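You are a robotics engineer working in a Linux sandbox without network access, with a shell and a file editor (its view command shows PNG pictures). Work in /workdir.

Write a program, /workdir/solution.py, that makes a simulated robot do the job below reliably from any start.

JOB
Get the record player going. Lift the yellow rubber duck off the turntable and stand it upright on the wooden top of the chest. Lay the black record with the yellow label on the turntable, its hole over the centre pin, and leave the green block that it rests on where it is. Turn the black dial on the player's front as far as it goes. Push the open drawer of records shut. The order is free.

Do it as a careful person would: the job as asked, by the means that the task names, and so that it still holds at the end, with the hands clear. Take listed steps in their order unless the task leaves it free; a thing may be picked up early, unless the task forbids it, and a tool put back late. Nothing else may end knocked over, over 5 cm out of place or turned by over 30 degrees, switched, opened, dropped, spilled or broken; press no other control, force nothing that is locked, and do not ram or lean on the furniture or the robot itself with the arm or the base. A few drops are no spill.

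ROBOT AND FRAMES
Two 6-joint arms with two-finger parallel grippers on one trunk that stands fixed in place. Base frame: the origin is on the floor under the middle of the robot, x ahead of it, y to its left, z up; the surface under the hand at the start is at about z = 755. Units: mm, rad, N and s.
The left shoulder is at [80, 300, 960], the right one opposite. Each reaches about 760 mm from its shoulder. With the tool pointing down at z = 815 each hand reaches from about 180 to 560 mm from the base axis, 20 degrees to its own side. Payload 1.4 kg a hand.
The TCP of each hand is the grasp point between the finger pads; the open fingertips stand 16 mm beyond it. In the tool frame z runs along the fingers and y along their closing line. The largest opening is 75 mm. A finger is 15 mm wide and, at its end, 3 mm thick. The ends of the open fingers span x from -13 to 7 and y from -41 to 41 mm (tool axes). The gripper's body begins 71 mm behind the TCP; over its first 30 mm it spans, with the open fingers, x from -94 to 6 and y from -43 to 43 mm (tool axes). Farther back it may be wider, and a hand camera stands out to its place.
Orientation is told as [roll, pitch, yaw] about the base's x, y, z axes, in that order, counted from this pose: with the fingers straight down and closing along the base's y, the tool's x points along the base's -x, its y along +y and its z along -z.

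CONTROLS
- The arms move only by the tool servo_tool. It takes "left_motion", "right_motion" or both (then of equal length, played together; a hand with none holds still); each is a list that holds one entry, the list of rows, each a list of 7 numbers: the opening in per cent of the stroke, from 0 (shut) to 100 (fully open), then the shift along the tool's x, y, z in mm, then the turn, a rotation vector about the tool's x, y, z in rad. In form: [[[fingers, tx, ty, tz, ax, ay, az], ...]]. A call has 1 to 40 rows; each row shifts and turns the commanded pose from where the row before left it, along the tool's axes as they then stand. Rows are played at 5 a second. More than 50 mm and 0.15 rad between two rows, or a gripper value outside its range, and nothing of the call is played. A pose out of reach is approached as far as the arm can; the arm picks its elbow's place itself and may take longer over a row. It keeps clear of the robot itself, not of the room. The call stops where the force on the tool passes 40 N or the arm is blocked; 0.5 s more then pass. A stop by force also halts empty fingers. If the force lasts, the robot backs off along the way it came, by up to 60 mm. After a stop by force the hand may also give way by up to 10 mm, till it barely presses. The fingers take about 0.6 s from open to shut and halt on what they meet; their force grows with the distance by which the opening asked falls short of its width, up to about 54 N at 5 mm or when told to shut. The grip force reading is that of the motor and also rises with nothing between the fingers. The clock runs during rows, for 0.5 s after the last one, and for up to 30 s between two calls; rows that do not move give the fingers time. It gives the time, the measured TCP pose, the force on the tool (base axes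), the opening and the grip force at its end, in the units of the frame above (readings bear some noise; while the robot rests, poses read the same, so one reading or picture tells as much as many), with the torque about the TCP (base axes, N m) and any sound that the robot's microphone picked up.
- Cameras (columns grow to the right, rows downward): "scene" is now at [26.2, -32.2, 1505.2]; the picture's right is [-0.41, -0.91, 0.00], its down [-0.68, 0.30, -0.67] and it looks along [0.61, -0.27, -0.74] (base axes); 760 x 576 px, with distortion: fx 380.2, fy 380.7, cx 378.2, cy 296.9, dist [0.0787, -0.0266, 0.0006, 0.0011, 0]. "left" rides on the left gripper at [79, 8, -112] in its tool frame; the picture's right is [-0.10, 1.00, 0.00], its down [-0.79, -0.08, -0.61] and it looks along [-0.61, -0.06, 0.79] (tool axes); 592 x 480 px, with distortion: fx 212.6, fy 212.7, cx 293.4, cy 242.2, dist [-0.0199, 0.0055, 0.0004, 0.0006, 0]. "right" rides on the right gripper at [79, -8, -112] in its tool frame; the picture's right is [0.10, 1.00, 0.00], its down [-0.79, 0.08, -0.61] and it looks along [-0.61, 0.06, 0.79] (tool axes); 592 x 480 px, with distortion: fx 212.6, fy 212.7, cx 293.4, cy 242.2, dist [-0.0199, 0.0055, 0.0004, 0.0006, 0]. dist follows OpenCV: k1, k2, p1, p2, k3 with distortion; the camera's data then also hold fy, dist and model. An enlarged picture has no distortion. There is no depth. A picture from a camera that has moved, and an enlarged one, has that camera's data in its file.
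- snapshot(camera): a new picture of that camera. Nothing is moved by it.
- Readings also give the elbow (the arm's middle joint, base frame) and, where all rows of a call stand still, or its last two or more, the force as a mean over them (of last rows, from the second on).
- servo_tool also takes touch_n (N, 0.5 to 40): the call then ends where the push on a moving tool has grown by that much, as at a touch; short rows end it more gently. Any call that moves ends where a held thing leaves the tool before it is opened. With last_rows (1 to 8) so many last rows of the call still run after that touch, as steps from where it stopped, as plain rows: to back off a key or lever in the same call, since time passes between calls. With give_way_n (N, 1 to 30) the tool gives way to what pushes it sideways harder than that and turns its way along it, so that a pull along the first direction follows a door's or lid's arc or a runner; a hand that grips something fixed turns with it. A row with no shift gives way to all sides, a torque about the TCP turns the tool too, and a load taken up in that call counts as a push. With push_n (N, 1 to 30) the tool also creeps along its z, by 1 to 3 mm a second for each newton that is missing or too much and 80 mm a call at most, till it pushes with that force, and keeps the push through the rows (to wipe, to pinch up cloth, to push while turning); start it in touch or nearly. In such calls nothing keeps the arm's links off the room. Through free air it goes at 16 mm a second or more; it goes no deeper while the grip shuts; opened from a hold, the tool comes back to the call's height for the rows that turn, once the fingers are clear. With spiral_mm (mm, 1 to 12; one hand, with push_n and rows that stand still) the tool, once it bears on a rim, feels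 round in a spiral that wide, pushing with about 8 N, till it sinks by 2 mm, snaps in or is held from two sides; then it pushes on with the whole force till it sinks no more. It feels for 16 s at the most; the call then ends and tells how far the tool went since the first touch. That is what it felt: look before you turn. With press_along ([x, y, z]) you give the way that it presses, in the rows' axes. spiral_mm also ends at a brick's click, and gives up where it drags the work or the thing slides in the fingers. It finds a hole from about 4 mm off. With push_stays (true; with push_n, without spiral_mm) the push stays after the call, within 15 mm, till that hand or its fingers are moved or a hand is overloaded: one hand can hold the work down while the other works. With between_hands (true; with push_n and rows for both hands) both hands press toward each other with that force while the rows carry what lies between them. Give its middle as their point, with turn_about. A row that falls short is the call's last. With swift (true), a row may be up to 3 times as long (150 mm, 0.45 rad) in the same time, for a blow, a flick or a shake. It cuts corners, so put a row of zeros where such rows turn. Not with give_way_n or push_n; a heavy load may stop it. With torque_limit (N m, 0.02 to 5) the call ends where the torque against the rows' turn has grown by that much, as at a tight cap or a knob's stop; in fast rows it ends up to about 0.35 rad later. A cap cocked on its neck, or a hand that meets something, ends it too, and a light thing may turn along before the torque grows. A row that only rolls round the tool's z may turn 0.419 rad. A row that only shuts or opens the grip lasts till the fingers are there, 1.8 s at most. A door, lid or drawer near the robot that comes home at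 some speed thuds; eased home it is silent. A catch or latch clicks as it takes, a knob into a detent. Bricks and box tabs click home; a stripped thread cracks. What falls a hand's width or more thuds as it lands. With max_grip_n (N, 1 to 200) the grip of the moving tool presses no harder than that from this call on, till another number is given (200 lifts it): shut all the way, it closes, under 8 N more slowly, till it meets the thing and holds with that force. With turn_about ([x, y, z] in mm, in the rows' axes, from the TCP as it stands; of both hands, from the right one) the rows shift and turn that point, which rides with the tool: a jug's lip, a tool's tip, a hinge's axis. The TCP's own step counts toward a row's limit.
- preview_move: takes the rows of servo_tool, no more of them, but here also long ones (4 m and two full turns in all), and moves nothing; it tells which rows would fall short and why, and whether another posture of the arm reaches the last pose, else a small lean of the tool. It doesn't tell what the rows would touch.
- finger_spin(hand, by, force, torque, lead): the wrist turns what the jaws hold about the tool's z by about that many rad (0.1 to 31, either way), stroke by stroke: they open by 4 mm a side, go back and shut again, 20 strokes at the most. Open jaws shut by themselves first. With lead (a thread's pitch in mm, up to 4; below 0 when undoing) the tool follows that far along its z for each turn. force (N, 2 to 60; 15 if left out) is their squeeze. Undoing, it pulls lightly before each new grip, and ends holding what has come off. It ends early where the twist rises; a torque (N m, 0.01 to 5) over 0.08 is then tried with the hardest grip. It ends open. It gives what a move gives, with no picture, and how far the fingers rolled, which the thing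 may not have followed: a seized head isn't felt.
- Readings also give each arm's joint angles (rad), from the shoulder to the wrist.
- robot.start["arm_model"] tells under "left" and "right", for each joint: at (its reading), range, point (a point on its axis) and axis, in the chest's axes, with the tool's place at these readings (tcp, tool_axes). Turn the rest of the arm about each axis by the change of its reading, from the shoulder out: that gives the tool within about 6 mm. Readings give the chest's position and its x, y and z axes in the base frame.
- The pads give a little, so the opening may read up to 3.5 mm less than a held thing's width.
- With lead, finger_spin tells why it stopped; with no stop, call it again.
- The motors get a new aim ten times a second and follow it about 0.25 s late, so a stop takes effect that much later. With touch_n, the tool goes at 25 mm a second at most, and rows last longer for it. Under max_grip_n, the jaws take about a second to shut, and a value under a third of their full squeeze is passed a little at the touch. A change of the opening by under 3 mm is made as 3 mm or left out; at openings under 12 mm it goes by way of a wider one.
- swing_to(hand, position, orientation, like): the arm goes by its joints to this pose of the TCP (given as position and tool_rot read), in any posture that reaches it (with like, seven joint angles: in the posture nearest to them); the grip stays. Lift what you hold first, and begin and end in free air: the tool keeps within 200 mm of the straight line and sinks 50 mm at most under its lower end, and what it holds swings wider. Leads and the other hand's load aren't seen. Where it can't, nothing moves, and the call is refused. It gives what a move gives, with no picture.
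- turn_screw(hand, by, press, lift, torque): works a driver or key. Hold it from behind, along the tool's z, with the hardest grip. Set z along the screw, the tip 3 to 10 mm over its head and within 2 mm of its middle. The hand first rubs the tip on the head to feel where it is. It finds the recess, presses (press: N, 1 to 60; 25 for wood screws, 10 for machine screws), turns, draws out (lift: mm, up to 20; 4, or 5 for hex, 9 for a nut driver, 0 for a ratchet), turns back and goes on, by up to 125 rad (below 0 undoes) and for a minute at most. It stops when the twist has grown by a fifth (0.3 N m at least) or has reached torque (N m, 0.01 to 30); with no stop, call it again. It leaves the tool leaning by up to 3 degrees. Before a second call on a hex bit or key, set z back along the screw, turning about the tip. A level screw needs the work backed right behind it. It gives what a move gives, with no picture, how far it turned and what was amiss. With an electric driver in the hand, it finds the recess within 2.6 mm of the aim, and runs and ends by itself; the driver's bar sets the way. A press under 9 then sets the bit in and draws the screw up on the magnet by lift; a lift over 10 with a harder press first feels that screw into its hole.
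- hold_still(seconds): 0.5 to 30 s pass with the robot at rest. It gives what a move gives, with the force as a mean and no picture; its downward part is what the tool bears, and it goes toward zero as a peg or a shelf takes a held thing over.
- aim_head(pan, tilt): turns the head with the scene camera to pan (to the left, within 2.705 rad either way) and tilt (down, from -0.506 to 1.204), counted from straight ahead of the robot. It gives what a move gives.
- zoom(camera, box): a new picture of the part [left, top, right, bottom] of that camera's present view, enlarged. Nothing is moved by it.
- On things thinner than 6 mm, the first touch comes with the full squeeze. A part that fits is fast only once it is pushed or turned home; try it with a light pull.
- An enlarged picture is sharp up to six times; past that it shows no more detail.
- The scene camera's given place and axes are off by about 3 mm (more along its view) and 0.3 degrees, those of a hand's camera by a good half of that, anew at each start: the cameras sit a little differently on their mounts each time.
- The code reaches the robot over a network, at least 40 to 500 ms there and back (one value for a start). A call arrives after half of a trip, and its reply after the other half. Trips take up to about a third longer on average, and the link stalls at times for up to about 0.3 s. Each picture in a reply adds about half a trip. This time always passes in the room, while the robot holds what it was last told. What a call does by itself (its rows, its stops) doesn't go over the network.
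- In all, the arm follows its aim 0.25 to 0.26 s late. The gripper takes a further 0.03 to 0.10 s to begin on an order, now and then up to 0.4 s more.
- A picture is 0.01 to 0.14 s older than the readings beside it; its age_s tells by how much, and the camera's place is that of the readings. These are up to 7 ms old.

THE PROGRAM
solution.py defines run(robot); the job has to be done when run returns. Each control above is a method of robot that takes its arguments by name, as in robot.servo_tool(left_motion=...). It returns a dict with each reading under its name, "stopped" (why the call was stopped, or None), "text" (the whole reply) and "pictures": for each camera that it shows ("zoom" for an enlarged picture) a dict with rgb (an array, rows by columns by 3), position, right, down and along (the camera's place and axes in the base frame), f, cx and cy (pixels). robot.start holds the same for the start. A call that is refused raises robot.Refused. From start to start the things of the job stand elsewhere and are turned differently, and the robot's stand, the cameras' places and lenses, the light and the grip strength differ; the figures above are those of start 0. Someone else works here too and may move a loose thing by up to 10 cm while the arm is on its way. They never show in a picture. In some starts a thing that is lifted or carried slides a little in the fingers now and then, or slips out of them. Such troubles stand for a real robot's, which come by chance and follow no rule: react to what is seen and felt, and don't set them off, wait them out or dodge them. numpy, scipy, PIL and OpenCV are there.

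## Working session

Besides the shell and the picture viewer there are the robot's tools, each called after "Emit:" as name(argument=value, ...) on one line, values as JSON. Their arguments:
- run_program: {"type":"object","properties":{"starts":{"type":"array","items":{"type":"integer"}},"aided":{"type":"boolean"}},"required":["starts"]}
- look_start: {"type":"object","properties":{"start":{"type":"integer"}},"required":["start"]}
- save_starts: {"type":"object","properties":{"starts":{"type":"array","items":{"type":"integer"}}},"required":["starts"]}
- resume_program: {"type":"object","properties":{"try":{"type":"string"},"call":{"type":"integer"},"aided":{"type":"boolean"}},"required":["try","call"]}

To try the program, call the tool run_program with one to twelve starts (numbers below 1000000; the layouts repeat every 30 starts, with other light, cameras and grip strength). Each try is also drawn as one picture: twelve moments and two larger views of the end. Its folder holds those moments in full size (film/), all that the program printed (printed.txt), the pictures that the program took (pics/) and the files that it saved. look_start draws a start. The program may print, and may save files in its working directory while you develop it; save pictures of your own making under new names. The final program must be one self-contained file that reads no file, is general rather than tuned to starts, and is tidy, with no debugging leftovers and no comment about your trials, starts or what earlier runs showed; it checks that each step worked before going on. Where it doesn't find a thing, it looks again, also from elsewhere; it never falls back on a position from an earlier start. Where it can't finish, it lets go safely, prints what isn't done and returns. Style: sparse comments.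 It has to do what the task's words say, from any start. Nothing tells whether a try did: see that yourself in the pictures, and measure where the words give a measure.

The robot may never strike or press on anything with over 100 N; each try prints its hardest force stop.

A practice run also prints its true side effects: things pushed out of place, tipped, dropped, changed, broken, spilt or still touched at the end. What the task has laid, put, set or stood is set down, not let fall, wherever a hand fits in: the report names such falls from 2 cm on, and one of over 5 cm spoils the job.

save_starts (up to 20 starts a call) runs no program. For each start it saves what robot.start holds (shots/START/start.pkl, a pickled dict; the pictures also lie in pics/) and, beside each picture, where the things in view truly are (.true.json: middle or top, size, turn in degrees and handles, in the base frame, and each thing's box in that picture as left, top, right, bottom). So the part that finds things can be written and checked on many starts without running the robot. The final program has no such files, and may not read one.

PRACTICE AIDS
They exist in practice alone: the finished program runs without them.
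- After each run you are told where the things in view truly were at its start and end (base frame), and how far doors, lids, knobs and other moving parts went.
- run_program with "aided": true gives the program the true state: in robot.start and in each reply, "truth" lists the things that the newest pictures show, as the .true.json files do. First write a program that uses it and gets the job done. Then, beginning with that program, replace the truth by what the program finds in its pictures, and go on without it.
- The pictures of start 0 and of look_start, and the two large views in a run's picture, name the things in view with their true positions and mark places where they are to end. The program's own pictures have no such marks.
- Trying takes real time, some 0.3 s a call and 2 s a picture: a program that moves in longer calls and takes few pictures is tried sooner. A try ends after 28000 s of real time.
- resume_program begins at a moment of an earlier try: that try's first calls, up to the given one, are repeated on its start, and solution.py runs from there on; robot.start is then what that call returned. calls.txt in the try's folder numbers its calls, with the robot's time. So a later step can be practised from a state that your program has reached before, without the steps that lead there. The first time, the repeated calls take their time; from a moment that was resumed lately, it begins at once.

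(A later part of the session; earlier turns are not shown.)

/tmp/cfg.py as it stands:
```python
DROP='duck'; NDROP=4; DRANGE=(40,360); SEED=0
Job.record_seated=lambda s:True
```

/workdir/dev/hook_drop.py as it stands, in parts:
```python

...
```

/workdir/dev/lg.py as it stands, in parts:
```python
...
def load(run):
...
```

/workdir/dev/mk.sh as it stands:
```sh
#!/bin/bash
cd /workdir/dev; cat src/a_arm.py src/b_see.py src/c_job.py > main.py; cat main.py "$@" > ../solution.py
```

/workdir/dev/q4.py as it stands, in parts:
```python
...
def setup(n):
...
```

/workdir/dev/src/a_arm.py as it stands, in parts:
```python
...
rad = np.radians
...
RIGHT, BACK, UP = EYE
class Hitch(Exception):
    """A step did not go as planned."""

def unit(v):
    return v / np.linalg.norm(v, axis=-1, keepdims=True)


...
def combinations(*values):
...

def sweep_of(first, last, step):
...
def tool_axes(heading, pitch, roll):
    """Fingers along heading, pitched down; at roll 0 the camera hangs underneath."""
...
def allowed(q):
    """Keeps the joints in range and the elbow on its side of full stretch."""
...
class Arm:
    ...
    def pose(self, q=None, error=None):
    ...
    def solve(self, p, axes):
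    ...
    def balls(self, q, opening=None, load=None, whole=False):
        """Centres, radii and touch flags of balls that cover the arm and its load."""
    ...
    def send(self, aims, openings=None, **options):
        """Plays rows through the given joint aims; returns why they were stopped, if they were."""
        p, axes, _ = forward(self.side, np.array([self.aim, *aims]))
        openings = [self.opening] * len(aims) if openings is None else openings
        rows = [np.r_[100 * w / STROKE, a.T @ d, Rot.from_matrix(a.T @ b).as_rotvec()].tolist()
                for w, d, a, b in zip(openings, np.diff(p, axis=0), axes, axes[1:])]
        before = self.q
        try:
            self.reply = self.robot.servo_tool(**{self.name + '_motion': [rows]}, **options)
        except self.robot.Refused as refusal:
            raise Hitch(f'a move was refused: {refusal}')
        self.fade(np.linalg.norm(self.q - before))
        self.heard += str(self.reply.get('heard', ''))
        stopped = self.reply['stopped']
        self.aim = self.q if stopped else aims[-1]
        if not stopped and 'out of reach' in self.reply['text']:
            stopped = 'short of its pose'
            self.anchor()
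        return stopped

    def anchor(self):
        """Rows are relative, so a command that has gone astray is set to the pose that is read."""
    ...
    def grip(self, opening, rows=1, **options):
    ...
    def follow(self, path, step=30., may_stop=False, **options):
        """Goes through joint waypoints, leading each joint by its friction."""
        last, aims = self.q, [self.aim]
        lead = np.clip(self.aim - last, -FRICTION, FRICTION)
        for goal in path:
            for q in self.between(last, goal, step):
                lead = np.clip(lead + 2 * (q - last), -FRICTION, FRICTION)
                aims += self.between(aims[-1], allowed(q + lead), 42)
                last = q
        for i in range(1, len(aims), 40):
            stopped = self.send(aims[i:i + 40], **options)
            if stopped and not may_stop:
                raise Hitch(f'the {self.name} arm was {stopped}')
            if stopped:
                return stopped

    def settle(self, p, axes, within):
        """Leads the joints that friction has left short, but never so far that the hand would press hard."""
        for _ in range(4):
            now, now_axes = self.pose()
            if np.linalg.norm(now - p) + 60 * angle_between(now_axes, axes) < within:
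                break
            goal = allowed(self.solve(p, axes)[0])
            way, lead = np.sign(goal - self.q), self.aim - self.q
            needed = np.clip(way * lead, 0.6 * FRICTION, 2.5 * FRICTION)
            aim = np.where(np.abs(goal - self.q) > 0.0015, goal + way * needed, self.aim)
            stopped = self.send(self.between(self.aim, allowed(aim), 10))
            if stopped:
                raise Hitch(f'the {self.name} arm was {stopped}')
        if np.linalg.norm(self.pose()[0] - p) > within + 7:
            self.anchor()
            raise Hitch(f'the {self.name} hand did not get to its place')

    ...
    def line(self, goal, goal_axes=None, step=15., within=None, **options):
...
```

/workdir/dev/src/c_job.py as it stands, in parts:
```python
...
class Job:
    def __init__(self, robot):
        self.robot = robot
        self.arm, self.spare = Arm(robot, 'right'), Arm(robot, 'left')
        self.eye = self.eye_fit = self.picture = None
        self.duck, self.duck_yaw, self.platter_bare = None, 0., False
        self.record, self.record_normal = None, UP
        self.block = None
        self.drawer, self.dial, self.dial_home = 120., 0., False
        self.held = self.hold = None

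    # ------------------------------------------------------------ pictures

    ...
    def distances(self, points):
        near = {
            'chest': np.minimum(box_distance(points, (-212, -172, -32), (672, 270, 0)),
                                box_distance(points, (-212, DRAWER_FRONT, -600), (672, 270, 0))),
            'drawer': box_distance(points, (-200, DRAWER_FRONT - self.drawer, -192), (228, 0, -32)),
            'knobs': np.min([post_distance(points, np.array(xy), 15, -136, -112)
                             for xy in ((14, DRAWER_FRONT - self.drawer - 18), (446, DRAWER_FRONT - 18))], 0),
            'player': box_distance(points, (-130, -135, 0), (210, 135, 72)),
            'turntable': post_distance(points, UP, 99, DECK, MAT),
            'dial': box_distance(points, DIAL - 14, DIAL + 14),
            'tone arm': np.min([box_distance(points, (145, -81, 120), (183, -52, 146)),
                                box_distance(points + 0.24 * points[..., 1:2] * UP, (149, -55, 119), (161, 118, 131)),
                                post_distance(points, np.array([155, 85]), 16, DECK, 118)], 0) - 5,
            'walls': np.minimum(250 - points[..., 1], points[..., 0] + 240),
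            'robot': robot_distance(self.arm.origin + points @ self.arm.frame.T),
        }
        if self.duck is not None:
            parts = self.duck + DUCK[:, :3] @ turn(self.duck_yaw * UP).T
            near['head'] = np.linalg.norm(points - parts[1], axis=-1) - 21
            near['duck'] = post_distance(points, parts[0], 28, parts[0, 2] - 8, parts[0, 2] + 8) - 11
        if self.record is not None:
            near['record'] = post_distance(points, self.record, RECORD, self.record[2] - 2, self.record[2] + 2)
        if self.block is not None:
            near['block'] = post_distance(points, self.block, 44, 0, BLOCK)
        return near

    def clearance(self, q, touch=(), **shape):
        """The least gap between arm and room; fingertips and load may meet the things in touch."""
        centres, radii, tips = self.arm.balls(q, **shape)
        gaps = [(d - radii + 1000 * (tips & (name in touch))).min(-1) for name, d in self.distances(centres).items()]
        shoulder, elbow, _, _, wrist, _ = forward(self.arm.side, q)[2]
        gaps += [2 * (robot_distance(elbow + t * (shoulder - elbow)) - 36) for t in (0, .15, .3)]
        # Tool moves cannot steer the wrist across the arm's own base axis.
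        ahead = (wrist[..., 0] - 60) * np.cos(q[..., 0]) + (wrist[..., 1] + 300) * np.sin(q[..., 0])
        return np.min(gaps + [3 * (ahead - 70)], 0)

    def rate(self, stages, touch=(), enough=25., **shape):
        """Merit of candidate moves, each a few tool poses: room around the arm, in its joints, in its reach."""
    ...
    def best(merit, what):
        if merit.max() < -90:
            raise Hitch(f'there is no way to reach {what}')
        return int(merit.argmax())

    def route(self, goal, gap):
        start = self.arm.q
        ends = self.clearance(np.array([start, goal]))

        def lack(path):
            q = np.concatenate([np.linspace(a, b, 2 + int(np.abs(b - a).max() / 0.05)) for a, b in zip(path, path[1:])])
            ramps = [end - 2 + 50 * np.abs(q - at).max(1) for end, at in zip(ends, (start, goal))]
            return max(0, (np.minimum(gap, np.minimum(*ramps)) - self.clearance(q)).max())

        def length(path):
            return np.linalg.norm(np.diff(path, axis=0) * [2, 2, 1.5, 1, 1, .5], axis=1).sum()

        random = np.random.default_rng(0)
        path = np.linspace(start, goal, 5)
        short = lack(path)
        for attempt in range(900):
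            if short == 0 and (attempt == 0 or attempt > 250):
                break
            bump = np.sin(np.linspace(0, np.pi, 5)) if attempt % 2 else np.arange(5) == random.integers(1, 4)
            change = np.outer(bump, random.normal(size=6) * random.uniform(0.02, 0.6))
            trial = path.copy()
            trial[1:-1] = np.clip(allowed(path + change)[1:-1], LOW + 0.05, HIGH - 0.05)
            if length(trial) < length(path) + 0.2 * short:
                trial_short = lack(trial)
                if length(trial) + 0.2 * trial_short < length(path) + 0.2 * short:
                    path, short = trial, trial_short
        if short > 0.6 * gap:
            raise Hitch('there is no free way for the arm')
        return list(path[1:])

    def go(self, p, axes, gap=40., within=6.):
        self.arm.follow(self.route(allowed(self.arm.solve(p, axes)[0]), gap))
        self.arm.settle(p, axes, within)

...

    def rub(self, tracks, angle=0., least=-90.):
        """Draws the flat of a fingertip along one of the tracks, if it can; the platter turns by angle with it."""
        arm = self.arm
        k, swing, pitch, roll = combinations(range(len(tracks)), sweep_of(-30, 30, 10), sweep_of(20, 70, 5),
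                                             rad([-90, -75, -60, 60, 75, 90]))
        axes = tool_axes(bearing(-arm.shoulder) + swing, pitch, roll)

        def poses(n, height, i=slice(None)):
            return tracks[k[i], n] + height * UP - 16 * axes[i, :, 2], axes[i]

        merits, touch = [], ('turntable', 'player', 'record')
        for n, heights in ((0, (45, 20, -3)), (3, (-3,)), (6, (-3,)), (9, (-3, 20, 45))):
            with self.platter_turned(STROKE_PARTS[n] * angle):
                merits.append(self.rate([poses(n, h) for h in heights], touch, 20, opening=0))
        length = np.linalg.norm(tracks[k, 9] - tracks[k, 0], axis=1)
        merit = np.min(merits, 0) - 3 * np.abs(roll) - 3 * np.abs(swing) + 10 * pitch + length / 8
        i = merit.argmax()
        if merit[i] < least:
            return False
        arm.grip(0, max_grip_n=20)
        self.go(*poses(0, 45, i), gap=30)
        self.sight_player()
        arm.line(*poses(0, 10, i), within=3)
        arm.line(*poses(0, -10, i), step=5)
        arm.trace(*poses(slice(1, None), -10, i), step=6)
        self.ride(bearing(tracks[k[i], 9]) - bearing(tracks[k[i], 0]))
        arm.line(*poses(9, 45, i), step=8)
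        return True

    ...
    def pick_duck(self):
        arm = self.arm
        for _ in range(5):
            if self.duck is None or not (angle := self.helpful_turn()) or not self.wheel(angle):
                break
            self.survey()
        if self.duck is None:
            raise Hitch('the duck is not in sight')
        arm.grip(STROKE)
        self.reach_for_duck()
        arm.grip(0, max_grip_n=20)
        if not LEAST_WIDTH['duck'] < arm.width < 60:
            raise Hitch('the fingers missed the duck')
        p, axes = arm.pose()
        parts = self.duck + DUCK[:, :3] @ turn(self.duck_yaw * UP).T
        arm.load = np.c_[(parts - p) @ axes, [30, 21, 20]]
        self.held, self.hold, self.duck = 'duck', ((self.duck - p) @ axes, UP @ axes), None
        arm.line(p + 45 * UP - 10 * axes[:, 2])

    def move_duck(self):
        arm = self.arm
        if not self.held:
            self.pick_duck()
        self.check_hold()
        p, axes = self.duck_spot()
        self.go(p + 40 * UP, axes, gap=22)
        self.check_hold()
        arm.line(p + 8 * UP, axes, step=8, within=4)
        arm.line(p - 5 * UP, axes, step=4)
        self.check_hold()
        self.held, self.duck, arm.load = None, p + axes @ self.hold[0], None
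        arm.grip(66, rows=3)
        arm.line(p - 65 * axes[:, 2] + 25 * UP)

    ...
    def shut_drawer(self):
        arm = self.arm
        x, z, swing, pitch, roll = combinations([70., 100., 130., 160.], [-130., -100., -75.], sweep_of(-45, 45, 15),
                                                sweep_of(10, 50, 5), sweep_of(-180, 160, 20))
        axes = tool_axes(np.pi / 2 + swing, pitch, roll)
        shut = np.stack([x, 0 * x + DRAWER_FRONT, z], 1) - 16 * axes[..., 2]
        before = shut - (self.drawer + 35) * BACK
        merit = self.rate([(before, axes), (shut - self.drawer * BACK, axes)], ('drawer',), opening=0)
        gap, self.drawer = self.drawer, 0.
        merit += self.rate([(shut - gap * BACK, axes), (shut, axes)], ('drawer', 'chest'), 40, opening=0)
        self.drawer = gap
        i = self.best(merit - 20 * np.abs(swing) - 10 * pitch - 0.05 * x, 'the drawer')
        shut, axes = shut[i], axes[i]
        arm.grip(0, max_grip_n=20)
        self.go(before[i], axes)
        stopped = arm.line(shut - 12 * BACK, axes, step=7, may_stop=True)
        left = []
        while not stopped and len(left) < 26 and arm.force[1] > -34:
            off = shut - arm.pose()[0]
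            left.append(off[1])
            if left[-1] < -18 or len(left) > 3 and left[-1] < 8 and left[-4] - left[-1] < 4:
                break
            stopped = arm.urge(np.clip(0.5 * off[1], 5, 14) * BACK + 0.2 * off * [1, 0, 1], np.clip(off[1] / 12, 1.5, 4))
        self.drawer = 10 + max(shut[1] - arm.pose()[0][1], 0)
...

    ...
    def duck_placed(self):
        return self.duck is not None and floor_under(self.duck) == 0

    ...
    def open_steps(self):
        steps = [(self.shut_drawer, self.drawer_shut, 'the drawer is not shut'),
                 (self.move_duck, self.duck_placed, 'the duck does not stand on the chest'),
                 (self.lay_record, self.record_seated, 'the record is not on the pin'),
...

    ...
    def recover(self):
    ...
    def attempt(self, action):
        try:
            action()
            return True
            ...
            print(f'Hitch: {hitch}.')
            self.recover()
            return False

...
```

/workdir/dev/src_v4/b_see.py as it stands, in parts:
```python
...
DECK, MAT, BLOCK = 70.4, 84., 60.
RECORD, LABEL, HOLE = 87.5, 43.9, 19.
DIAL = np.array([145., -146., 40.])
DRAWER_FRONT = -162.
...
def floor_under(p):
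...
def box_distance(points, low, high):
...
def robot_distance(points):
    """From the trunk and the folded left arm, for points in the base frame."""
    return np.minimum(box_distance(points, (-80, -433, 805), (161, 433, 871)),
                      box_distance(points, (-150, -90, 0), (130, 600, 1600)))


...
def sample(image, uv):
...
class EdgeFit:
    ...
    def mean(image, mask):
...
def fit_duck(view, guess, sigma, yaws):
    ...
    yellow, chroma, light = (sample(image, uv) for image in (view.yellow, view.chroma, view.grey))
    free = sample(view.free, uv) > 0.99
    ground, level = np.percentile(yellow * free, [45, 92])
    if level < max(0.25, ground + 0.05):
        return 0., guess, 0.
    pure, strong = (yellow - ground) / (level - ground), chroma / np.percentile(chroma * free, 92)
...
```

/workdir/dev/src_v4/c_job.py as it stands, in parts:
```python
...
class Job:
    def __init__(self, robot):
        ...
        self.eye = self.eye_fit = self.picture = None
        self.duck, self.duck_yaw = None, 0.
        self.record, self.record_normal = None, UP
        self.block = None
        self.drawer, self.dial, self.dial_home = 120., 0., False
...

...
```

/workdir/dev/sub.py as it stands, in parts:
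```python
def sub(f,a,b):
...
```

View /workdir/runs/016_start10/film.png

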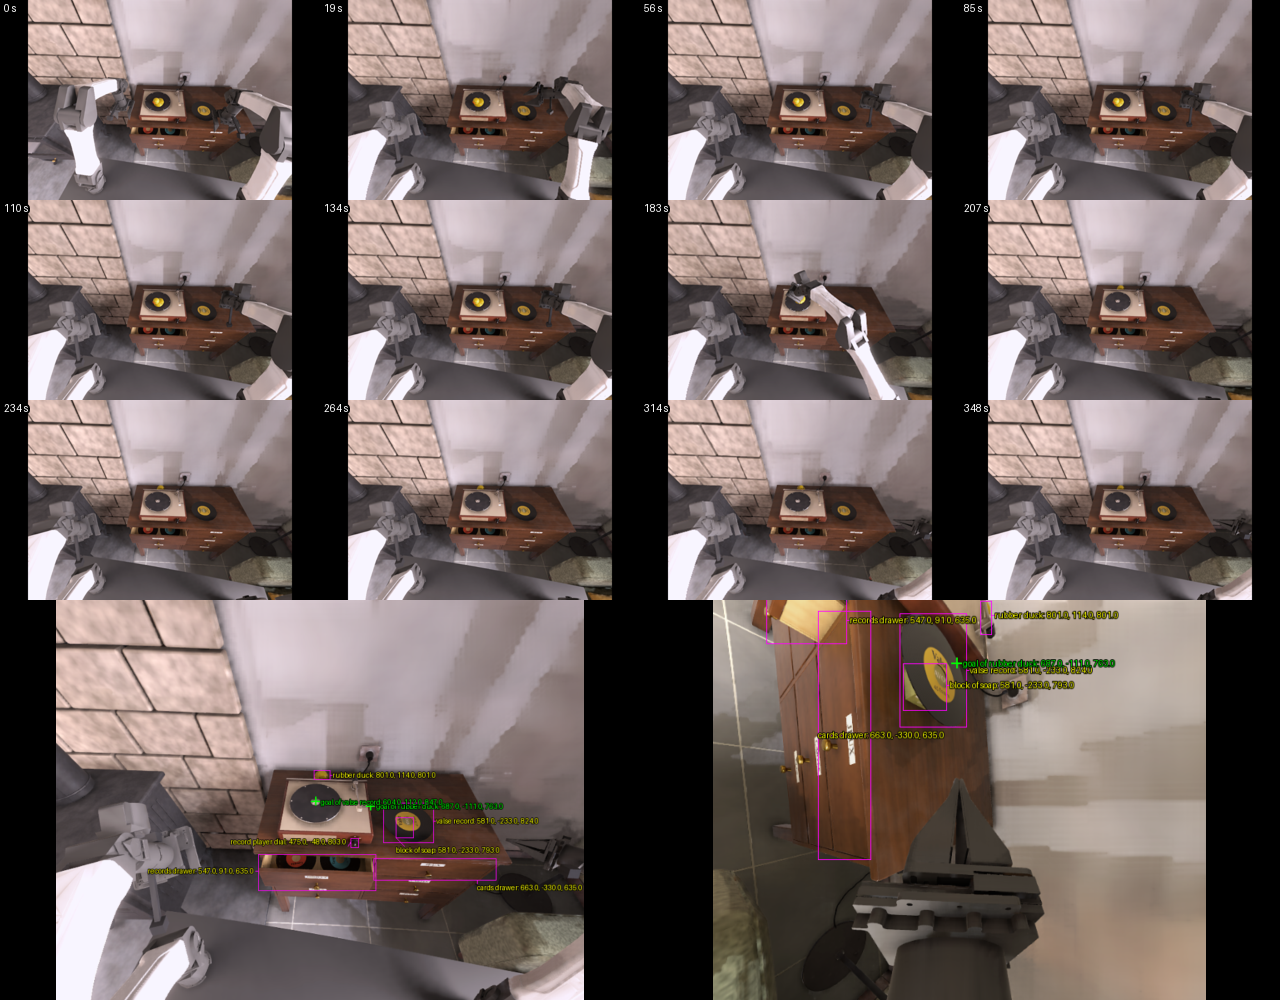

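```bash
cd /workdir/runs; n=$(grep -n "^DROP" 016_start2/dev.txt | head -1 | cut -d: -f1); sed -n "$n,$((n+24))p" 016_start2/dev.txt | cut -c1-150; grep -h "TRUE duck" 016*/dev.txt | grep -o "TRUE duck [^T]*" | tr '\n' ' '; cd ../dev; cat lg.py | tail -8
```

```text
DROP [ 76. 116. 184.]
  #40 t120 _snd<go<move_duck<attempt 1 p [ 76.2 115.4 182.5] F [1 0 0] T [ 0 -1 -3] w 0.0 0 q [-80  54 145  47 174 101]  
Hitch: the right arm was left.
  #41 t126 _snd<park<survey<attempt 24 p [ 173.5 -215.7  697.5] F [1 3 3] T [-8 -5 -2] w 0.0 0 q [-25 -60 160   0 157   0]  
  #42 snapshot scene scan<survey<attempt  TRUE duck [122 -13  96] y72 t131
  #43 zoom scene scan<survey<attempt 
fit_player 292/321 [0. 0. 0.] [0. 0. 0.] strain 0 
find_label 0.94 [338.8 -58.9  61.2] n [0.1 0.4] 
  #44 zoom scene spot_record<spot_things<scan<s 
find_label 1.00 [340.1 -59.3  61. ] n [0.  0.1] 
find_duck 0.76 [124.3 -28.9  70.7] 256 
  #45 zoom scene spot_duck<spot_things<scan<sur 
fit_duck 0.82 [130.  -24.4  71.1] -6 
survey duck [130.  -24.4  71.1] -6 record [340.1 -59.3  61. ] n [0.  0.1] drawer 0.0 [1.7s]
helpful_turn 0 [2.7s]
  #46 t132 _snd<grip<pick_duck<move_duck< 1 p [ 174.8 -216.8  699.2] F [-1  0  2] T [ 2 -3 -1] w 75.1 0 q [-25 -61 161  -1 156  -1]  
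best the duck 4
  #47 t139 _snd<go<reach_for_duck<pick_du 21 p [174.6 -65.2 217.1] F [-1  0  2] T [-3 -5 -4] w 75.1 0 q [-69 -18 212  54 167  49]  
go [173.8 -65.  219.2] az 126 pitch 50 yz 15.2 
  #48 snapshot right sight_player<sight_duck<reach_ 
fit_player 210/256 [-0.1  0.1 -0.1] [ 1.1 -0.3 -0.4] strain 0 
learn [  5  -3   3 -21  15  53   1   0   0   0   1  -2  -1  -3  -2] [ 3.3  3.7  1.7 -0.8  0.1  0.2] 
fit_duck 0.00 [130.  -24.4  71.1] 0 
find_duck 0.00 None 0 
Hitch: the duck is not where it was.
TRUE duck [  4 -38 122] y-138 t1  TRUE duck [ 19 196  38] y-77 t0 TRUE duck [ -6  45 122] y-41 t0  TRUE duck [-183  -40   38] y11 t0 TRUE duck [-38  -3 122] y-121 t1  TRUE duck [ 86 104 110] y-143 t14 TRUE duck [108 188  37] y-124 t0 TRUE duck [ -7  42 122] y45 t0  TRUE duck [ 84 190  38] y-28 t0 TRUE duck [-30 -18 123] y40 t2  TRUE duck [122 -13  96] y72 t131 TRUE duck [-20 -30 122] y170 t2  TRUE duck [ 97 101 107] y126 t0 TRUE duck [126 208  37] y-82 t0 TRUE duck [-15 -41 122] y-125 t0  TRUE duck [  367 -1098  -720] y101 t0 TRUE duck [ -2  57 122] y76 t0  TRUE duck [ 31 176  38] y153 t0     for a,b in itertools.combinations(C,2):
        if (a!=b).sum()==1: cv2.polylines(im,[v.project(p+np.linspace(a,b,8)@A.T).astype(np.int32)],False,c,1,cv2.LINE_AA)
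def dballs(im,v,C,R,c=(0,255,0)):
    for x,r in zip(C,R):
        dd=(x-v.position)@v.axes[:,2]
        if dd>r: cv2.circle(im,tuple(int(k) for k in v.project(x)),int(v.focal[0]*r/dd),c,1,cv2.LINE_AA)
if __name__=='__main__':
    st,L=load(sys.argv[1]); tile([bgr(pic(L,int(n))) for n in sys.argv[4:]],int(sys.argv[2]),int(sys.argv[3]))
```

```bash
cd /workdir/dev; python lg.py 016_start2 3 420 42 45 48
```

```text
(no output)
```

View /workdir/dev/t.jpg

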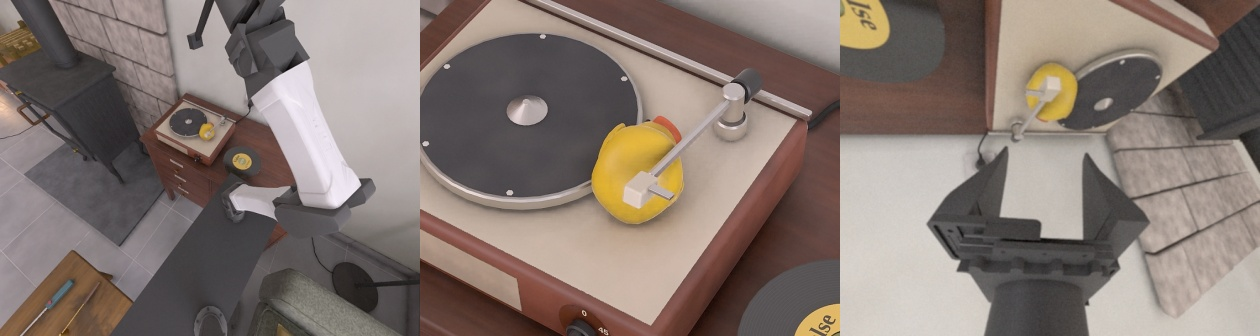

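```bash
cd /workdir/runs; grep -h "^best" 01[2345]*/dev.txt | awk '{v=$NF; $NF=""; if(!($0 in m)||v<m[$0]) m[$0]=v; if(v<-5) l[$0]=l[$0]" "v} END{for(k in m) print k,m[k],"|",l[k]}'
cd /workdir/dev; cat > /tmp/e.py <<'E'
import sys,re; sys.path.insert(0,'/workdir/dev')
from sub import sub
f='src/c_job.py'; A='src/a_arm.py'; B='src/b_see.py'
sub(B,"(161, 433, 871)","(176, 433, 871)")
sub(A,'''def unit(v):''','''class Snag(Hitch):
    """The arm was held up where it now stands."""


def unit(v):''')
sub(A,'''        if not stopped and 'out of reach' in self.reply['text']:
            stopped = 'short of its pose'
            self.anchor()
        return stopped
''','''        if stopped and 'left the tool' in stopped and self.load is not None:
            raise Hitch('the hand has lost its load')
        if not stopped and 'out of reach' in self.reply['text']:
            stopped = 'short of its pose'
            self.anchor()
        return stopped
''')
s=open(A).read().replace("raise Hitch(f'the {self.name} arm was","raise Snag(f'the {self.name} arm was").replace("raise Hitch(f'the {self.name} hand did","raise Snag(f'the {self.name} hand did"); open(A,'w').write(s)
sub(f,'''        self.held = self.hold = None
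''','''        self.held = self.hold = None
        self.snags = []
''')
sub(f,'''        # Tool moves cannot''','''        gaps += [150 * np.abs(q - snag).max(-1) for snag in self.snags]
        # Tool moves cannot''')
sub(f,'''            self.recover()
            return False''','''            q = self.arm.q
            self.recover()
            self.snags += [q] if isinstance(hitch, Snag) else []
            return False''')
s=open(f).read()
a=s.index("        x, z, swing, pitch, roll = combinations([70."); b=s.index("        stopped = arm.line(shut - 12 * BACK")
s=s[:a]+'''        x, z, swing, pitch, dip, roll = combinations([70., 100., 130., 160.], [-130., -85.], sweep_of(-30, 45, 15),
                                                     sweep_of(10, 50, 5), rad([0, 12, 24]), sweep_of(-180, 150, 30))

        def poses(out, dip):
            axes = tool_axes(np.pi / 2 + swing, pitch + dip, roll)
            return np.stack([x, 0 * x + DRAWER_FRONT - out, z], 1) - 16 * axes[..., 2], axes

        gap, first, last = self.drawer, poses(self.drawer + 28, dip), poses(0, 0)
        merit = self.rate([first, poses(gap, 0.7 * dip)], ('drawer',), opening=0)
        self.drawer = 0.
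        merit += self.rate([poses(12, 0), last], ('drawer', 'chest'), 40, opening=0)
        self.drawer = gap
        i = self.best(merit - 20 * np.abs(swing) - 10 * pitch - 25 * dip - 0.05 * x, 'the drawer')
        shut, axes = last[0][i], last[1][i]
        arm.grip(0, max_grip_n=20)
        self.go(first[0][i], first[1][i])
'''+s[b:]
open(f,'w').write(s)
sub(f,'''            'walls':''','''            'cord': np.minimum(box_distance(points, (150, 135, 0), (245, 270, 40)),
                               box_distance(points, (200, 235, 0), (260, 280, 125))),
            'walls':''')
sub(f,"box_distance(points, (-130, -135, 0), (210, 135, 72))","box_distance(points, *PLAYER)")
sub(B,"RECORD, LABEL","PLAYER = (-130, -135, 0), (210, 135, 72)\nRECORD, LABEL")
sub(B,'''    free = sample(view.free, uv) > 0.99
    ground''','''    free = sample(view.free, uv) > 0.99
    if guess[2] < DECK / 2:
        free &= box_distance(points[:, None] - np.outer(np.arange(20, 200, 8), sight), *PLAYER).min(1) > 5
    ground''')
# duck set flag
sub(f,"self.duck, self.duck_yaw, self.platter_bare = None, 0., False\n","self.duck, self.duck_yaw = None, 0.\n        self.platter_bare = self.duck_set_down = False\n")
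sub(f,'''        arm.line(p + 45 * UP - 10 * axes[:, 2])
''','''        self.platter_bare, self.duck_set_down = True, False
        arm.line(p + 35 * UP - 10 * axes[:, 2])
''')
sub(f,'''        arm.grip(66, rows=3)
''','''        self.duck_set_down = True
        arm.grip(66, rows=3)
''')
sub(f,"        return self.duck is not None and floor_under(self.duck) == 0","        return self.duck_set_down and self.duck is not None and floor_under(self.duck) == 0")
sub(f,"'the duck does not stand on the chest'","'the duck is not stood on the chest'")
# low carry
sub(f,'''            return np.linalg.norm(np.diff(path, axis=0) * [2, 2, 1.5, 1, 1, .5], axis=1).sum()
''','''            travel = np.linalg.norm(np.diff(path, axis=0) * [2, 2, 1.5, 1, 1, .5], axis=1).sum()
            return travel + (self.fall_risk(path) if self.held else 0)
''')
sub(f,"if short == 0 and (attempt == 0 or attempt > 250):","if short == 0 and (attempt == 0 and not self.held or attempt > 300):")
sub(f,'''    def route(self, goal, gap):''','''    def fall_risk(self, q):
        """Grows as the load is carried high, or near the chest's front edge."""
        p, axes = self.arm.pose(q)
        middle = p + axes @ self.arm.load[:, :3].mean(0)
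        return 0.006 * (middle[:, 2] + np.maximum(-60 - middle[:, 1], 0)).sum()

    def route(self, goal, gap):''')
sub(f,"        self.arm.follow(self.route(allowed(self.arm.solve(p, axes)[0]), gap))\n","        self.arm.follow(self.route(allowed(self.arm.solve(p, axes)[0]), gap), 18 if self.held else 30)\n")
E
python /tmp/e.py; ./mk.sh hook.py; cat > q8.py <<'E'
from q4 import *
class Stop(Exception): pass
for n in [int(a) for a in sys.argv[1:]] or ss:
    j=setup(n); j.drawer=70.; O=[]
    def go(p,A,**k):
        a=j.arm; O.append('x %.0f z %.0f az %.0f pitch %.0f'%(p[0],p[2],d(np.arctan2(A[1,2],A[0,2])),d(np.arcsin(-A[2,2]))))
        if k: j.drawer=0; p=p+12*BACK
        q=a.solve(p,A)[0]; C,R,T=a.balls(q,opening=0)
        O.append(str(np.round(q*100).astype(int))+' '.join('%s %.0f(%d)'%(k[:4],(dd-R)[~T].min(),np.argmin(dd-R+1000*T)-len(R)) for k,dd in j.distances(C).items() if (dd-R)[~T].min()<30))
        if k: print(n,*O); raise Stop
    j.go=j.arm.line=go
    try: j.shut_drawer()
    except Stop: pass
E
time python q8.py 1 2 3 10 11 18
```

```text
best the platter  -20 |  -6 -20
best the dial  -7 |  -7 -7 -7 -7 -7 -7
best the duck  -39 |  -36 -39 -13 -15 -7 -8 -13 -15 -6 -17 -18 -13 -11 -15 -18
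best a free place for the duck  8 | 
best the drawer  30 | 
best the turntable  8 | 
best the record  -13 |  -6 -13
[51]1 x 108 z -127 az 120 pitch 10 [101 175  89 -55 278  -3] x 108 z -127 az 120 pitch 10 [ 81 174  99 -81 261 -22]
[63]2 x 70 z -80 az 90 pitch 20 [  50  154  132  111  261 -119] x 70 z -80 az 90 pitch 20 [  23  138  170   41  277 -173]
[50]3 x 138 z -127 az 120 pitch 10 [103 168 103 -63 278  -4] x 138 z -127 az 120 pitch 10 [ 84 168 111 -87 260 -23]
[39]10 x 130 z -116 az 90 pitch 59 [ 96 102 204 -30 197 -80]robo 30(-4) x 130 z -121 az 90 pitch 35 [  88  128  188  -82  218 -106]
[32]11 x 166 z -120 az 120 pitch 39 [105 145  99  52 245  81] x 168 z -126 az 120 pitch 15 [ 95 148 138 -45 279  28]
[64]18 x 70 z -81 az 90 pitch 15 [  57  164  130  123  261 -100] x 70 z -81 az 90 pitch 15 [  27  148  170   52  283 -152]
real	0m30.386s
user	0m26.114s
sys	0m1.409s
```

```bash
cd /workdir/dev; sed -i 's/if merit.max() < -90:/if merit.max() < -60:/; s/least=-90\./least=-60./' src/c_job.py; echo "DROP='record'; NDROP=3; DRANGE=(25,330); SEED=0" > /tmp/cfg.py; ./mk.sh hook.py hook_drop.py /tmp/cfg.py
```

```text
(no output)
```

Emit:
run_program(starts=[10,11,5,14,18,26], aided=true)

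```text
start 10: the program ran to its end; ended at 304 s after 143 calls; force stops 0; side effects: none; picture: runs/017_start10/film.png
truly, at the start (base frame, mm): rubber duck middle [567.0, 104.0, 885.0], turned 138.0 degrees; music chest top top [687.0, -111.0, 763.0], turned -84.0 degrees; valse record middle [581.0, -233.0, 824.0], turned 6.0 degrees; turntable top [604.0, 112.0, 847.0], turned -84.0 degrees; record player dial middle [475.0, -48.0, 803.0], turned to 0.0 degrees (shut 0.0, open 60.0); records drawer middle [547.0, 91.0, 635.0], slid to 70.0 (shut 0.0, open 299.0); block of soap middle [581.0, -233.0, 793.0], turned 6.0 degrees; turntable middle [604.0, 112.0, 842.0], turned to 0.0 degrees (shut 0.0, open 360.0); record player middle [608.0, 72.0, 806.0], turned -84.0 degrees; gavotte record middle [487.0, 180.0, 599.0], turned 108.0 degrees; tone arm middle [651.0, -39.0, 878.0], turned to -13.6 degrees (shut -14.0, open 0.0); cards drawer middle [663.0, -330.0, 635.0], slid to 0.0 (shut 0.0, open 299.0); tone arm pivot middle [705.0, -33.0, 862.0], turned to 0.0 degrees (shut 0.0, open 36.0); tango record middle [508.0, -9.0, 599.0], turned 14.0 degrees
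truly, at the end (base frame, mm): rubber duck middle [676.0, -423.0, 801.0], turned 127.0 degrees; music chest top top [687.0, -111.0, 763.0], turned -84.0 degrees; valse record middle [683.0, -225.0, 796.0], turned -3.0 degrees; turntable top [604.0, 112.0, 847.0], turned -84.0 degrees; record player dial middle [475.0, -48.0, 803.0], turned to 0.0 degrees (shut 0.0, open 60.0); records drawer middle [616.0, 99.0, 635.0], slid to -0.0 (shut 0.0, open 299.0); block of soap middle [581.0, -233.0, 793.0], turned 6.0 degrees; cards drawer middle [663.0, -330.0, 635.0], slid to 0.0 (shut 0.0, open 299.0)
truly, parts that move: record player dial turns from 0 (shut) to 60 (open) degrees: 0 at the start, 0 to 0 on the way, 0 at the end; records drawer slides from 0 (shut) to 299 (open) mm: 70 at the start, -0 to 70 on the way, -0 at the end; turntable turns from 0 (shut) to 360 (open) degrees: 0 at the start, 0 to 0 on the way, 0 at the end; tone arm turns from -14 (shut) to 0 (open) degrees: -13.6 at the start, -13.6 to -13.6 on the way, -13.6 at the end; cards drawer slides from 0 (shut) to 299 (open) mm: 0 at the start, 0 to 0 on the way, 0 at the end; tone arm pivot turns from 0 (shut) to 36 (open) degrees: 0 at the start, 0 to 0 on the way, 0 at the end; turntable turns from 0 (shut) to 360 (open) degrees: 0 at the start, 0 to 0 on the way, 0 at the end; candles drawer slides from 0 (shut) to 299 (open) mm: 0 at the start, 0 to 0 on the way, 0 at the end
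DROP [401. -57. 173.]
Hitch: the right arm was left.
Hitch: the record is not in sight.
Hitch: the record is not in sight.
Hitch: the record is not in sight.
Hitch: the record is not in sight.
Not done: the record is not on the pin.

start 11: the program ran to its end; ended at 305 s after 140 calls; force stops 0; side effects: none; picture: runs/017_start11/film.png
truly, at the start (base frame, mm): rubber duck middle [673.0, -74.0, 879.0], turned 22.0 degrees; music chest top top [555.0, -223.0, 758.0], turned -141.0 degrees; valse record middle [395.0, -199.0, 819.0], turned -51.0 degrees; turntable top [698.0, -34.0, 842.0], turned -141.0 degrees; record player dial middle [494.0, -11.0, 798.0], turned to 0.0 degrees (shut 0.0, open 60.0); records drawer middle [651.0, 4.0, 629.0], slid to 70.0 (shut 0.0, open 299.0); block of soap middle [395.0, -199.0, 788.0], turned -51.0 degrees; tone arm middle [596.0, -155.0, 872.0], turned to -13.6 degrees (shut -14.0, open 0.0); tone arm pivot middle [630.0, -197.0, 857.0], turned to 0.0 degrees (shut 0.0, open 36.0); cards drawer middle [357.0, -321.0, 629.0], slid to 0.0 (shut 0.0, open 299.0); record player plug middle [690.0, -391.0, 858.0], turned -141.0 degrees; record player cord middle [687.0, -311.0, 775.0]; record player middle [667.0, -59.0, 800.0], turned -141.0 degrees; turntable middle [698.0, -34.0, 836.0], turned to 0.0 degrees (shut 0.0, open 360.0); maps drawer middle [357.0, -321.0, 477.0], slid to 0.0 (shut 0.0, open 299.0); java record middle [664.0, -167.0, 593.0], turned 145.0 degrees
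truly, at the end (base frame, mm): rubber duck middle [506.0, -377.0, 795.0], turned 30.0 degrees; music chest top top [555.0, -223.0, 758.0], turned -141.0 degrees; valse record middle [450.0, -158.0, 800.0], turned -54.0 degrees; turntable top [698.0, -34.0, 842.0], turned -141.0 degrees; record player dial middle [494.0, -11.0, 798.0], turned to 0.0 degrees (shut 0.0, open 60.0); records drawer middle [694.0, -51.0, 629.0], slid to -0.0 (shut 0.0, open 299.0); block of soap middle [395.0, -199.0, 788.0], turned -51.0 degrees; cards drawer middle [357.0, -321.0, 629.0], slid to 0.0 (shut 0.0, open 299.0)
truly, parts that move: record player dial turns from 0 (shut) to 60 (open) degrees: 0 at the start, 0 to 0 on the way, 0 at the end; records drawer slides from 0 (shut) to 299 (open) mm: 70 at the start, -0 to 70 on the way, -0 at the end; tone arm turns from -14 (shut) to 0 (open) degrees: -13.6 at the start, -13.6 to -13.6 on the way, -13.6 at the end; tone arm pivot turns from 0 (shut) to 36 (open) degrees: 0 at the start, 0 to 0 on the way, 0 at the end; cards drawer slides from 0 (shut) to 299 (open) mm: 0 at the start, 0 to 0 on the way, 0 at the end; turntable turns from 0 (shut) to 360 (open) degrees: 0 at the start, 0 to 0 on the way, 0 at the end; maps drawer slides from 0 (shut) to 299 (open) mm: 0 at the start, 0 to 0 on the way, 0 at the end; candles drawer slides from 0 (shut) to 299 (open) mm: 0 at the start, 0 to 0 on the way, 0 at the end
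DROP [403. -29. 150.]
Hitch: the right arm was left.
Hitch: the record is not in sight.
Hitch: the record is not in sight.
Hitch: the record is not in sight.
Hitch: the record is not in sight.
Not done: the record is not on the pin.

start 5: the program ran to its end; ended at 373 s after 135 calls; force stops 0; side effects: record waltz was dropped, not set down; valse record was let fall 11 cm into its place; picture: runs/017_start5/film.png
truly, at the start (base frame, mm): rubber duck middle [612.0, -632.0, 873.0], turned -100.0 degrees; music chest top top [381.0, -651.0, 751.0], turned -176.0 degrees; valse record middle [262.0, -542.0, 812.0], turned -86.0 degrees; turntable top [606.0, -575.0, 835.0], turned -176.0 degrees; record player dial middle [450.0, -441.0, 791.0], turned to 0.0 degrees (shut 0.0, open 60.0); records drawer middle [587.0, -517.0, 623.0], slid to 70.0 (shut 0.0, open 299.0); block of soap middle [262.0, -542.0, 781.0], turned -86.0 degrees; tone arm middle [453.0, -618.0, 866.0], turned to -13.6 degrees (shut -14.0, open 0.0); tone arm pivot middle [458.0, -672.0, 850.0], turned to 0.0 degrees (shut 0.0, open 36.0); cards drawer middle [162.0, -620.0, 623.0], slid to 0.0 (shut 0.0, open 299.0); record player plug middle [397.0, -866.0, 851.0], turned -176.0 degrees
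truly, at the end (base frame, mm): rubber duck middle [277.0, -738.0, 789.0], turned -100.0 degrees; music chest top top [381.0, -651.0, 751.0], turned -176.0 degrees; valse record middle [299.0, -508.0, 802.0], turned -81.0 degrees; turntable top [606.0, -575.0, 835.0], turned -176.0 degrees; record player dial middle [450.0, -441.0, 791.0], turned to 0.0 degrees (shut 0.0, open 60.0); records drawer middle [593.0, -587.0, 623.0], slid to -0.0 (shut 0.0, open 299.0); block of soap middle [262.0, -542.0, 781.0], turned -86.0 degrees; cards drawer middle [162.0, -620.0, 623.0], slid to 0.0 (shut 0.0, open 299.0); tone arm middle [453.0, -618.0, 866.0], turned to -13.6 degrees (shut -14.0, open 0.0); tone arm pivot middle [458.0, -672.0, 850.0], turned to 0.0 degrees (shut 0.0, open 36.0); maps drawer middle [162.0, -620.0, 471.0], slid to 0.0 (shut 0.0, open 299.0)
truly, parts that move: record player dial turns from 0 (shut) to 60 (open) degrees: 0 at the start, 0 to 0 on the way, 0 at the end; records drawer slides from 0 (shut) to 299 (open) mm: 70 at the start, -0 to 70 on the way, -0 at the end; tone arm turns from -14 (shut) to 0 (open) degrees: -13.6 at the start, -13.6 to -13.6 on the way, -13.6 at the end; tone arm pivot turns from 0 (shut) to 36 (open) degrees: 0 at the start, 0 to 0 on the way, 0 at the end; cards drawer slides from 0 (shut) to 299 (open) mm: 0 at the start, 0 to 0 on the way, 0 at the end; turntable turns from 0 (shut) to 360 (open) degrees: -0 at the start, -0 to -0 on the way, 0 at the end; candles drawer slides from 0 (shut) to 299 (open) mm: 0 at the start, 0 to 0 on the way, 0 at the end; maps drawer slides from 0 (shut) to 299 (open) mm: 0 at the start, 0 to 0 on the way, 0 at the end
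DROP [304. -47. 229.]
Hitch: the right arm was left.
Hitch: the record is not in sight.
Hitch: the record is not in sight.
Hitch: the record is not in sight.
Hitch: the record is not in sight.
Not done: the record is not on the pin.

start 14: the program ran to its end; ended at 285 s after 152 calls; force stops 0; side effects: record waltz was dropped, not set down; valse record was let fall 12 cm into its place; picture: runs/017_start14/film.png
truly, at the start (base frame, mm): rubber duck middle [761.0, -158.0, 881.0], turned -177.0 degrees; valse record middle [440.0, -324.0, 820.0], turned -46.0 degrees; turntable top [726.0, -130.0, 843.0], turned -136.0 degrees; record player dial middle [520.0, -126.0, 799.0], turned to 0.0 degrees (shut 0.0, open 60.0); records drawer middle [674.0, -97.0, 631.0], slid to 70.0 (shut 0.0, open 299.0); block of soap middle [440.0, -324.0, 789.0], turned -46.0 degrees; tone arm middle [636.0, -260.0, 874.0], turned to -13.6 degrees (shut -14.0, open 0.0); tone arm pivot middle [674.0, -299.0, 858.0], turned to 0.0 degrees (shut 0.0, open 36.0); cards drawer middle [413.0, -448.0, 631.0], slid to 0.0 (shut 0.0, open 299.0); record player middle [697.0, -158.0, 802.0], turned -136.0 degrees; turntable middle [726.0, -130.0, 838.0], turned to 0.0 degrees (shut 0.0, open 360.0); record player cord middle [741.0, -406.0, 776.0]; tango record middle [572.0, -128.0, 595.0], turned -38.0 degrees; java record middle [704.0, -265.0, 595.0], turned 150.0 degrees; maps drawer middle [413.0, -448.0, 479.0], slid to 0.0 (shut 0.0, open 299.0)
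truly, at the end (base frame, mm): rubber duck middle [602.0, -482.0, 797.0], turned -170.0 degrees; music chest top top [601.0, -332.0, 760.0], turned -136.0 degrees; valse record middle [353.0, -381.0, 793.0], turned -43.0 degrees; turntable top [726.0, -130.0, 843.0], turned -137.0 degrees; record player dial middle [520.0, -126.0, 799.0], turned to 0.0 degrees (shut 0.0, open 60.0); records drawer middle [723.0, -147.0, 631.0], slid to -0.0 (shut 0.0, open 299.0); block of soap middle [440.0, -324.0, 789.0], turned -46.0 degrees; cards drawer middle [413.0, -448.0, 631.0], slid to 0.0 (shut 0.0, open 299.0)
truly, parts that move: record player dial turns from 0 (shut) to 60 (open) degrees: 0 at the start, 0 to 0 on the way, 0 at the end; records drawer slides from 0 (shut) to 299 (open) mm: 70 at the start, -0 to 70 on the way, -0 at the end; tone arm turns from -14 (shut) to 0 (open) degrees: -13.6 at the start, -13.6 to -13.6 on the way, -13.6 at the end; tone arm pivot turns from 0 (shut) to 36 (open) degrees: 0 at the start, 0 to 0 on the way, 0 at the end; cards drawer slides from 0 (shut) to 299 (open) mm: 0 at the start, 0 to 0 on the way, 0 at the end; turntable turns from 0 (shut) to 360 (open) degrees: 0 at the start, -0.1 to 1.1 on the way, 1.1 at the end; maps drawer slides from 0 (shut) to 299 (open) mm: 0 at the start, 0 to 0 on the way, 0 at the end; candles drawer slides from 0 (shut) to 299 (open) mm: 0 at the start, 0 to 0 on the way, 0 at the end
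DROP [282. -61. 184.]
Hitch: the right arm was left.
Hitch: the record is not in sight.
Hitch: the record is not in sight.
Hitch: the record is not in sight.
Hitch: the record is not in sight.
Not done: the record is not on the pin.

start 18: the program ran to its end; ended at 238 s after 114 calls; force stops 0; side effects: none; picture: runs/017_start18/film.png
truly, at the start (base frame, mm): rubber duck middle [485.0, -597.0, 872.0], turned -129.0 degrees; music chest top top [251.0, -638.0, 750.0], turned -174.0 degrees; valse record middle [129.0, -533.0, 811.0], turned -84.0 degrees; turntable top [474.0, -556.0, 834.0], turned -174.0 degrees; record player dial middle [314.0, -426.0, 790.0], turned to 0.0 degrees (shut 0.0, open 60.0); records drawer middle [453.0, -498.0, 622.0], slid to 70.0 (shut 0.0, open 299.0); tone arm middle [322.0, -603.0, 865.0], turned to -13.6 degrees (shut -14.0, open 0.0); block of soap middle [129.0, -533.0, 780.0], turned -84.0 degrees; tone arm pivot middle [329.0, -657.0, 849.0], turned to 0.0 degrees (shut 0.0, open 36.0); record player middle [434.0, -560.0, 792.0], turned -174.0 degrees; turntable middle [474.0, -556.0, 829.0], turned to 0.0 degrees (shut 0.0, open 360.0); record player plug middle [274.0, -853.0, 850.0], turned -174.0 degrees; record player cord middle [315.0, -783.0, 767.0]; cards drawer middle [31.0, -615.0, 622.0], slid to 0.0 (shut 0.0, open 299.0)
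truly, at the end (base frame, mm): rubber duck middle [147.0, -730.0, 788.0], turned -99.0 degrees; music chest top top [251.0, -638.0, 750.0], turned -174.0 degrees; valse record middle [129.0, -533.0, 811.0], turned -84.0 degrees; turntable top [474.0, -556.0, 834.0], turned -174.0 degrees; record player dial middle [314.0, -426.0, 790.0], turned to 0.0 degrees (shut 0.0, open 60.0); records drawer middle [461.0, -568.0, 622.0], slid to -0.0 (shut 0.0, open 299.0); block of soap middle [129.0, -533.0, 780.0], turned -84.0 degrees; cards drawer middle [31.0, -615.0, 622.0], slid to 0.0 (shut 0.0, open 299.0); tone arm middle [322.0, -603.0, 865.0], turned to -13.6 degrees (shut -14.0, open 0.0); tone arm pivot middle [329.0, -657.0, 849.0], turned to 0.0 degrees (shut 0.0, open 36.0); record player plug middle [274.0, -853.0, 850.0], turned -174.0 degrees; record player cord middle [315.0, -783.0, 767.0]; maps drawer middle [31.0, -615.0, 470.0], slid to 0.0 (shut 0.0, open 299.0); record player middle [434.0, -560.0, 792.0], turned -174.0 degrees
truly, parts that move: record player dial turns from 0 (shut) to 60 (open) degrees: 0 at the start, 0 to 0 on the way, 0 at the end; records drawer slides from 0 (shut) to 299 (open) mm: 70 at the start, -0 to 70 on the way, -0 at the end; tone arm turns from -14 (shut) to 0 (open) degrees: -13.6 at the start, -13.6 to -13.6 on the way, -13.6 at the end; tone arm pivot turns from 0 (shut) to 36 (open) degrees: 0 at the start, 0 to 0 on the way, 0 at the end; turntable turns from 0 (shut) to 360 (open) degrees: 0 at the start, 0 to 0.1 on the way, 0.1 at the end; cards drawer slides from 0 (shut) to 299 (open) mm: 0 at the start, 0 to 0 on the way, 0 at the end; candles drawer slides from 0 (shut) to 299 (open) mm: 0 at the start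, 0 to 0 on the way, 0 at the end; batteries drawer slides from 0 (shut) to 299 (open) mm: 0 at the start, 0 to 0 on the way, 0 at the end
Hitch: the right hand did not get to its place.
Hitch: the record is not where it was.
Hitch: the record is not where it was.
Hitch: the record is not where it was.
Hitch: the record is not where it was.
Not done: the record is not on the pin.

start 26: the program ran to its end; ended at 303 s after 141 calls; force stops 0; side effects: record waltz was dropped, not set down; valse record was let fall 18 cm into its place; picture: runs/017_start26/film.png
truly, at the start (base frame, mm): rubber duck middle [711.0, -88.0, 876.0], turned 101.0 degrees; valse record middle [452.0, -332.0, 815.0], turned -44.0 degrees; turntable top [730.0, -127.0, 838.0], turned -134.0 degrees; record player dial middle [524.0, -132.0, 794.0], turned to 0.0 degrees (shut 0.0, open 60.0); records drawer middle [678.0, -97.0, 626.0], slid to 70.0 (shut 0.0, open 299.0); block of soap middle [452.0, -332.0, 784.0], turned -44.0 degrees; tone arm middle [645.0, -261.0, 868.0], turned to -13.6 degrees (shut -14.0, open 0.0); tone arm pivot middle [685.0, -298.0, 853.0], turned to 0.0 degrees (shut 0.0, open 36.0); cards drawer middle [430.0, -458.0, 626.0], slid to 0.0 (shut 0.0, open 299.0); record player middle [702.0, -156.0, 796.0], turned -134.0 degrees; turntable middle [730.0, -127.0, 833.0], turned to -0.0 degrees (shut 0.0, open 360.0); tango record middle [576.0, -132.0, 589.0], turned -36.0 degrees; record player plug middle [769.0, -483.0, 854.0], turned -134.0 degrees; java record middle [713.0, -264.0, 589.0], turned 152.0 degrees; maps drawer middle [430.0, -458.0, 474.0], slid to 0.0 (shut 0.0, open 299.0)
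truly, at the end (base frame, mm): rubber duck middle [625.0, -477.0, 792.0], turned 101.0 degrees; valse record middle [578.0, -357.0, 794.0], turned -162.0 degrees; turntable top [730.0, -127.0, 838.0], turned -133.0 degrees; record player dial middle [524.0, -132.0, 794.0], turned to 0.0 degrees (shut 0.0, open 60.0); records drawer middle [728.0, -145.0, 626.0], slid to -0.0 (shut 0.0, open 299.0); block of soap middle [452.0, -332.0, 784.0], turned -44.0 degrees; cards drawer middle [430.0, -458.0, 626.0], slid to 0.0 (shut 0.0, open 299.0)
truly, parts that move: record player dial turns from 0 (shut) to 60 (open) degrees: 0 at the start, 0 to 0 on the way, 0 at the end; records drawer slides from 0 (shut) to 299 (open) mm: 70 at the start, -0 to 70 on the way, -0 at the end; tone arm turns from -14 (shut) to 0 (open) degrees: -13.6 at the start, -13.7 to -13.6 on the way, -13.7 at the end; tone arm pivot turns from 0 (shut) to 36 (open) degrees: 0 at the start, 0 to 2.9 on the way, 2.9 at the end; cards drawer slides from 0 (shut) to 299 (open) mm: 0 at the start, 0 to 0 on the way, 0 at the end; turntable turns from 0 (shut) to 360 (open) degrees: -0 at the start, -0.2 to -0 on the way, -0.2 at the end; maps drawer slides from 0 (shut) to 299 (open) mm: 0 at the start, 0 to 0 on the way, 0 at the end; candles drawer slides from 0 (shut) to 299 (open) mm: 0 at the start, 0 to 0 on the way, 0 at the end
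DROP [260. -92. 235.]
Hitch: the right arm was left.
Hitch: the record is not in sight.
Hitch: the record is not in sight.
Hitch: the record is not in sight.
Hitch: the record is not in sight.
Not done: the record is not on the pin.
```

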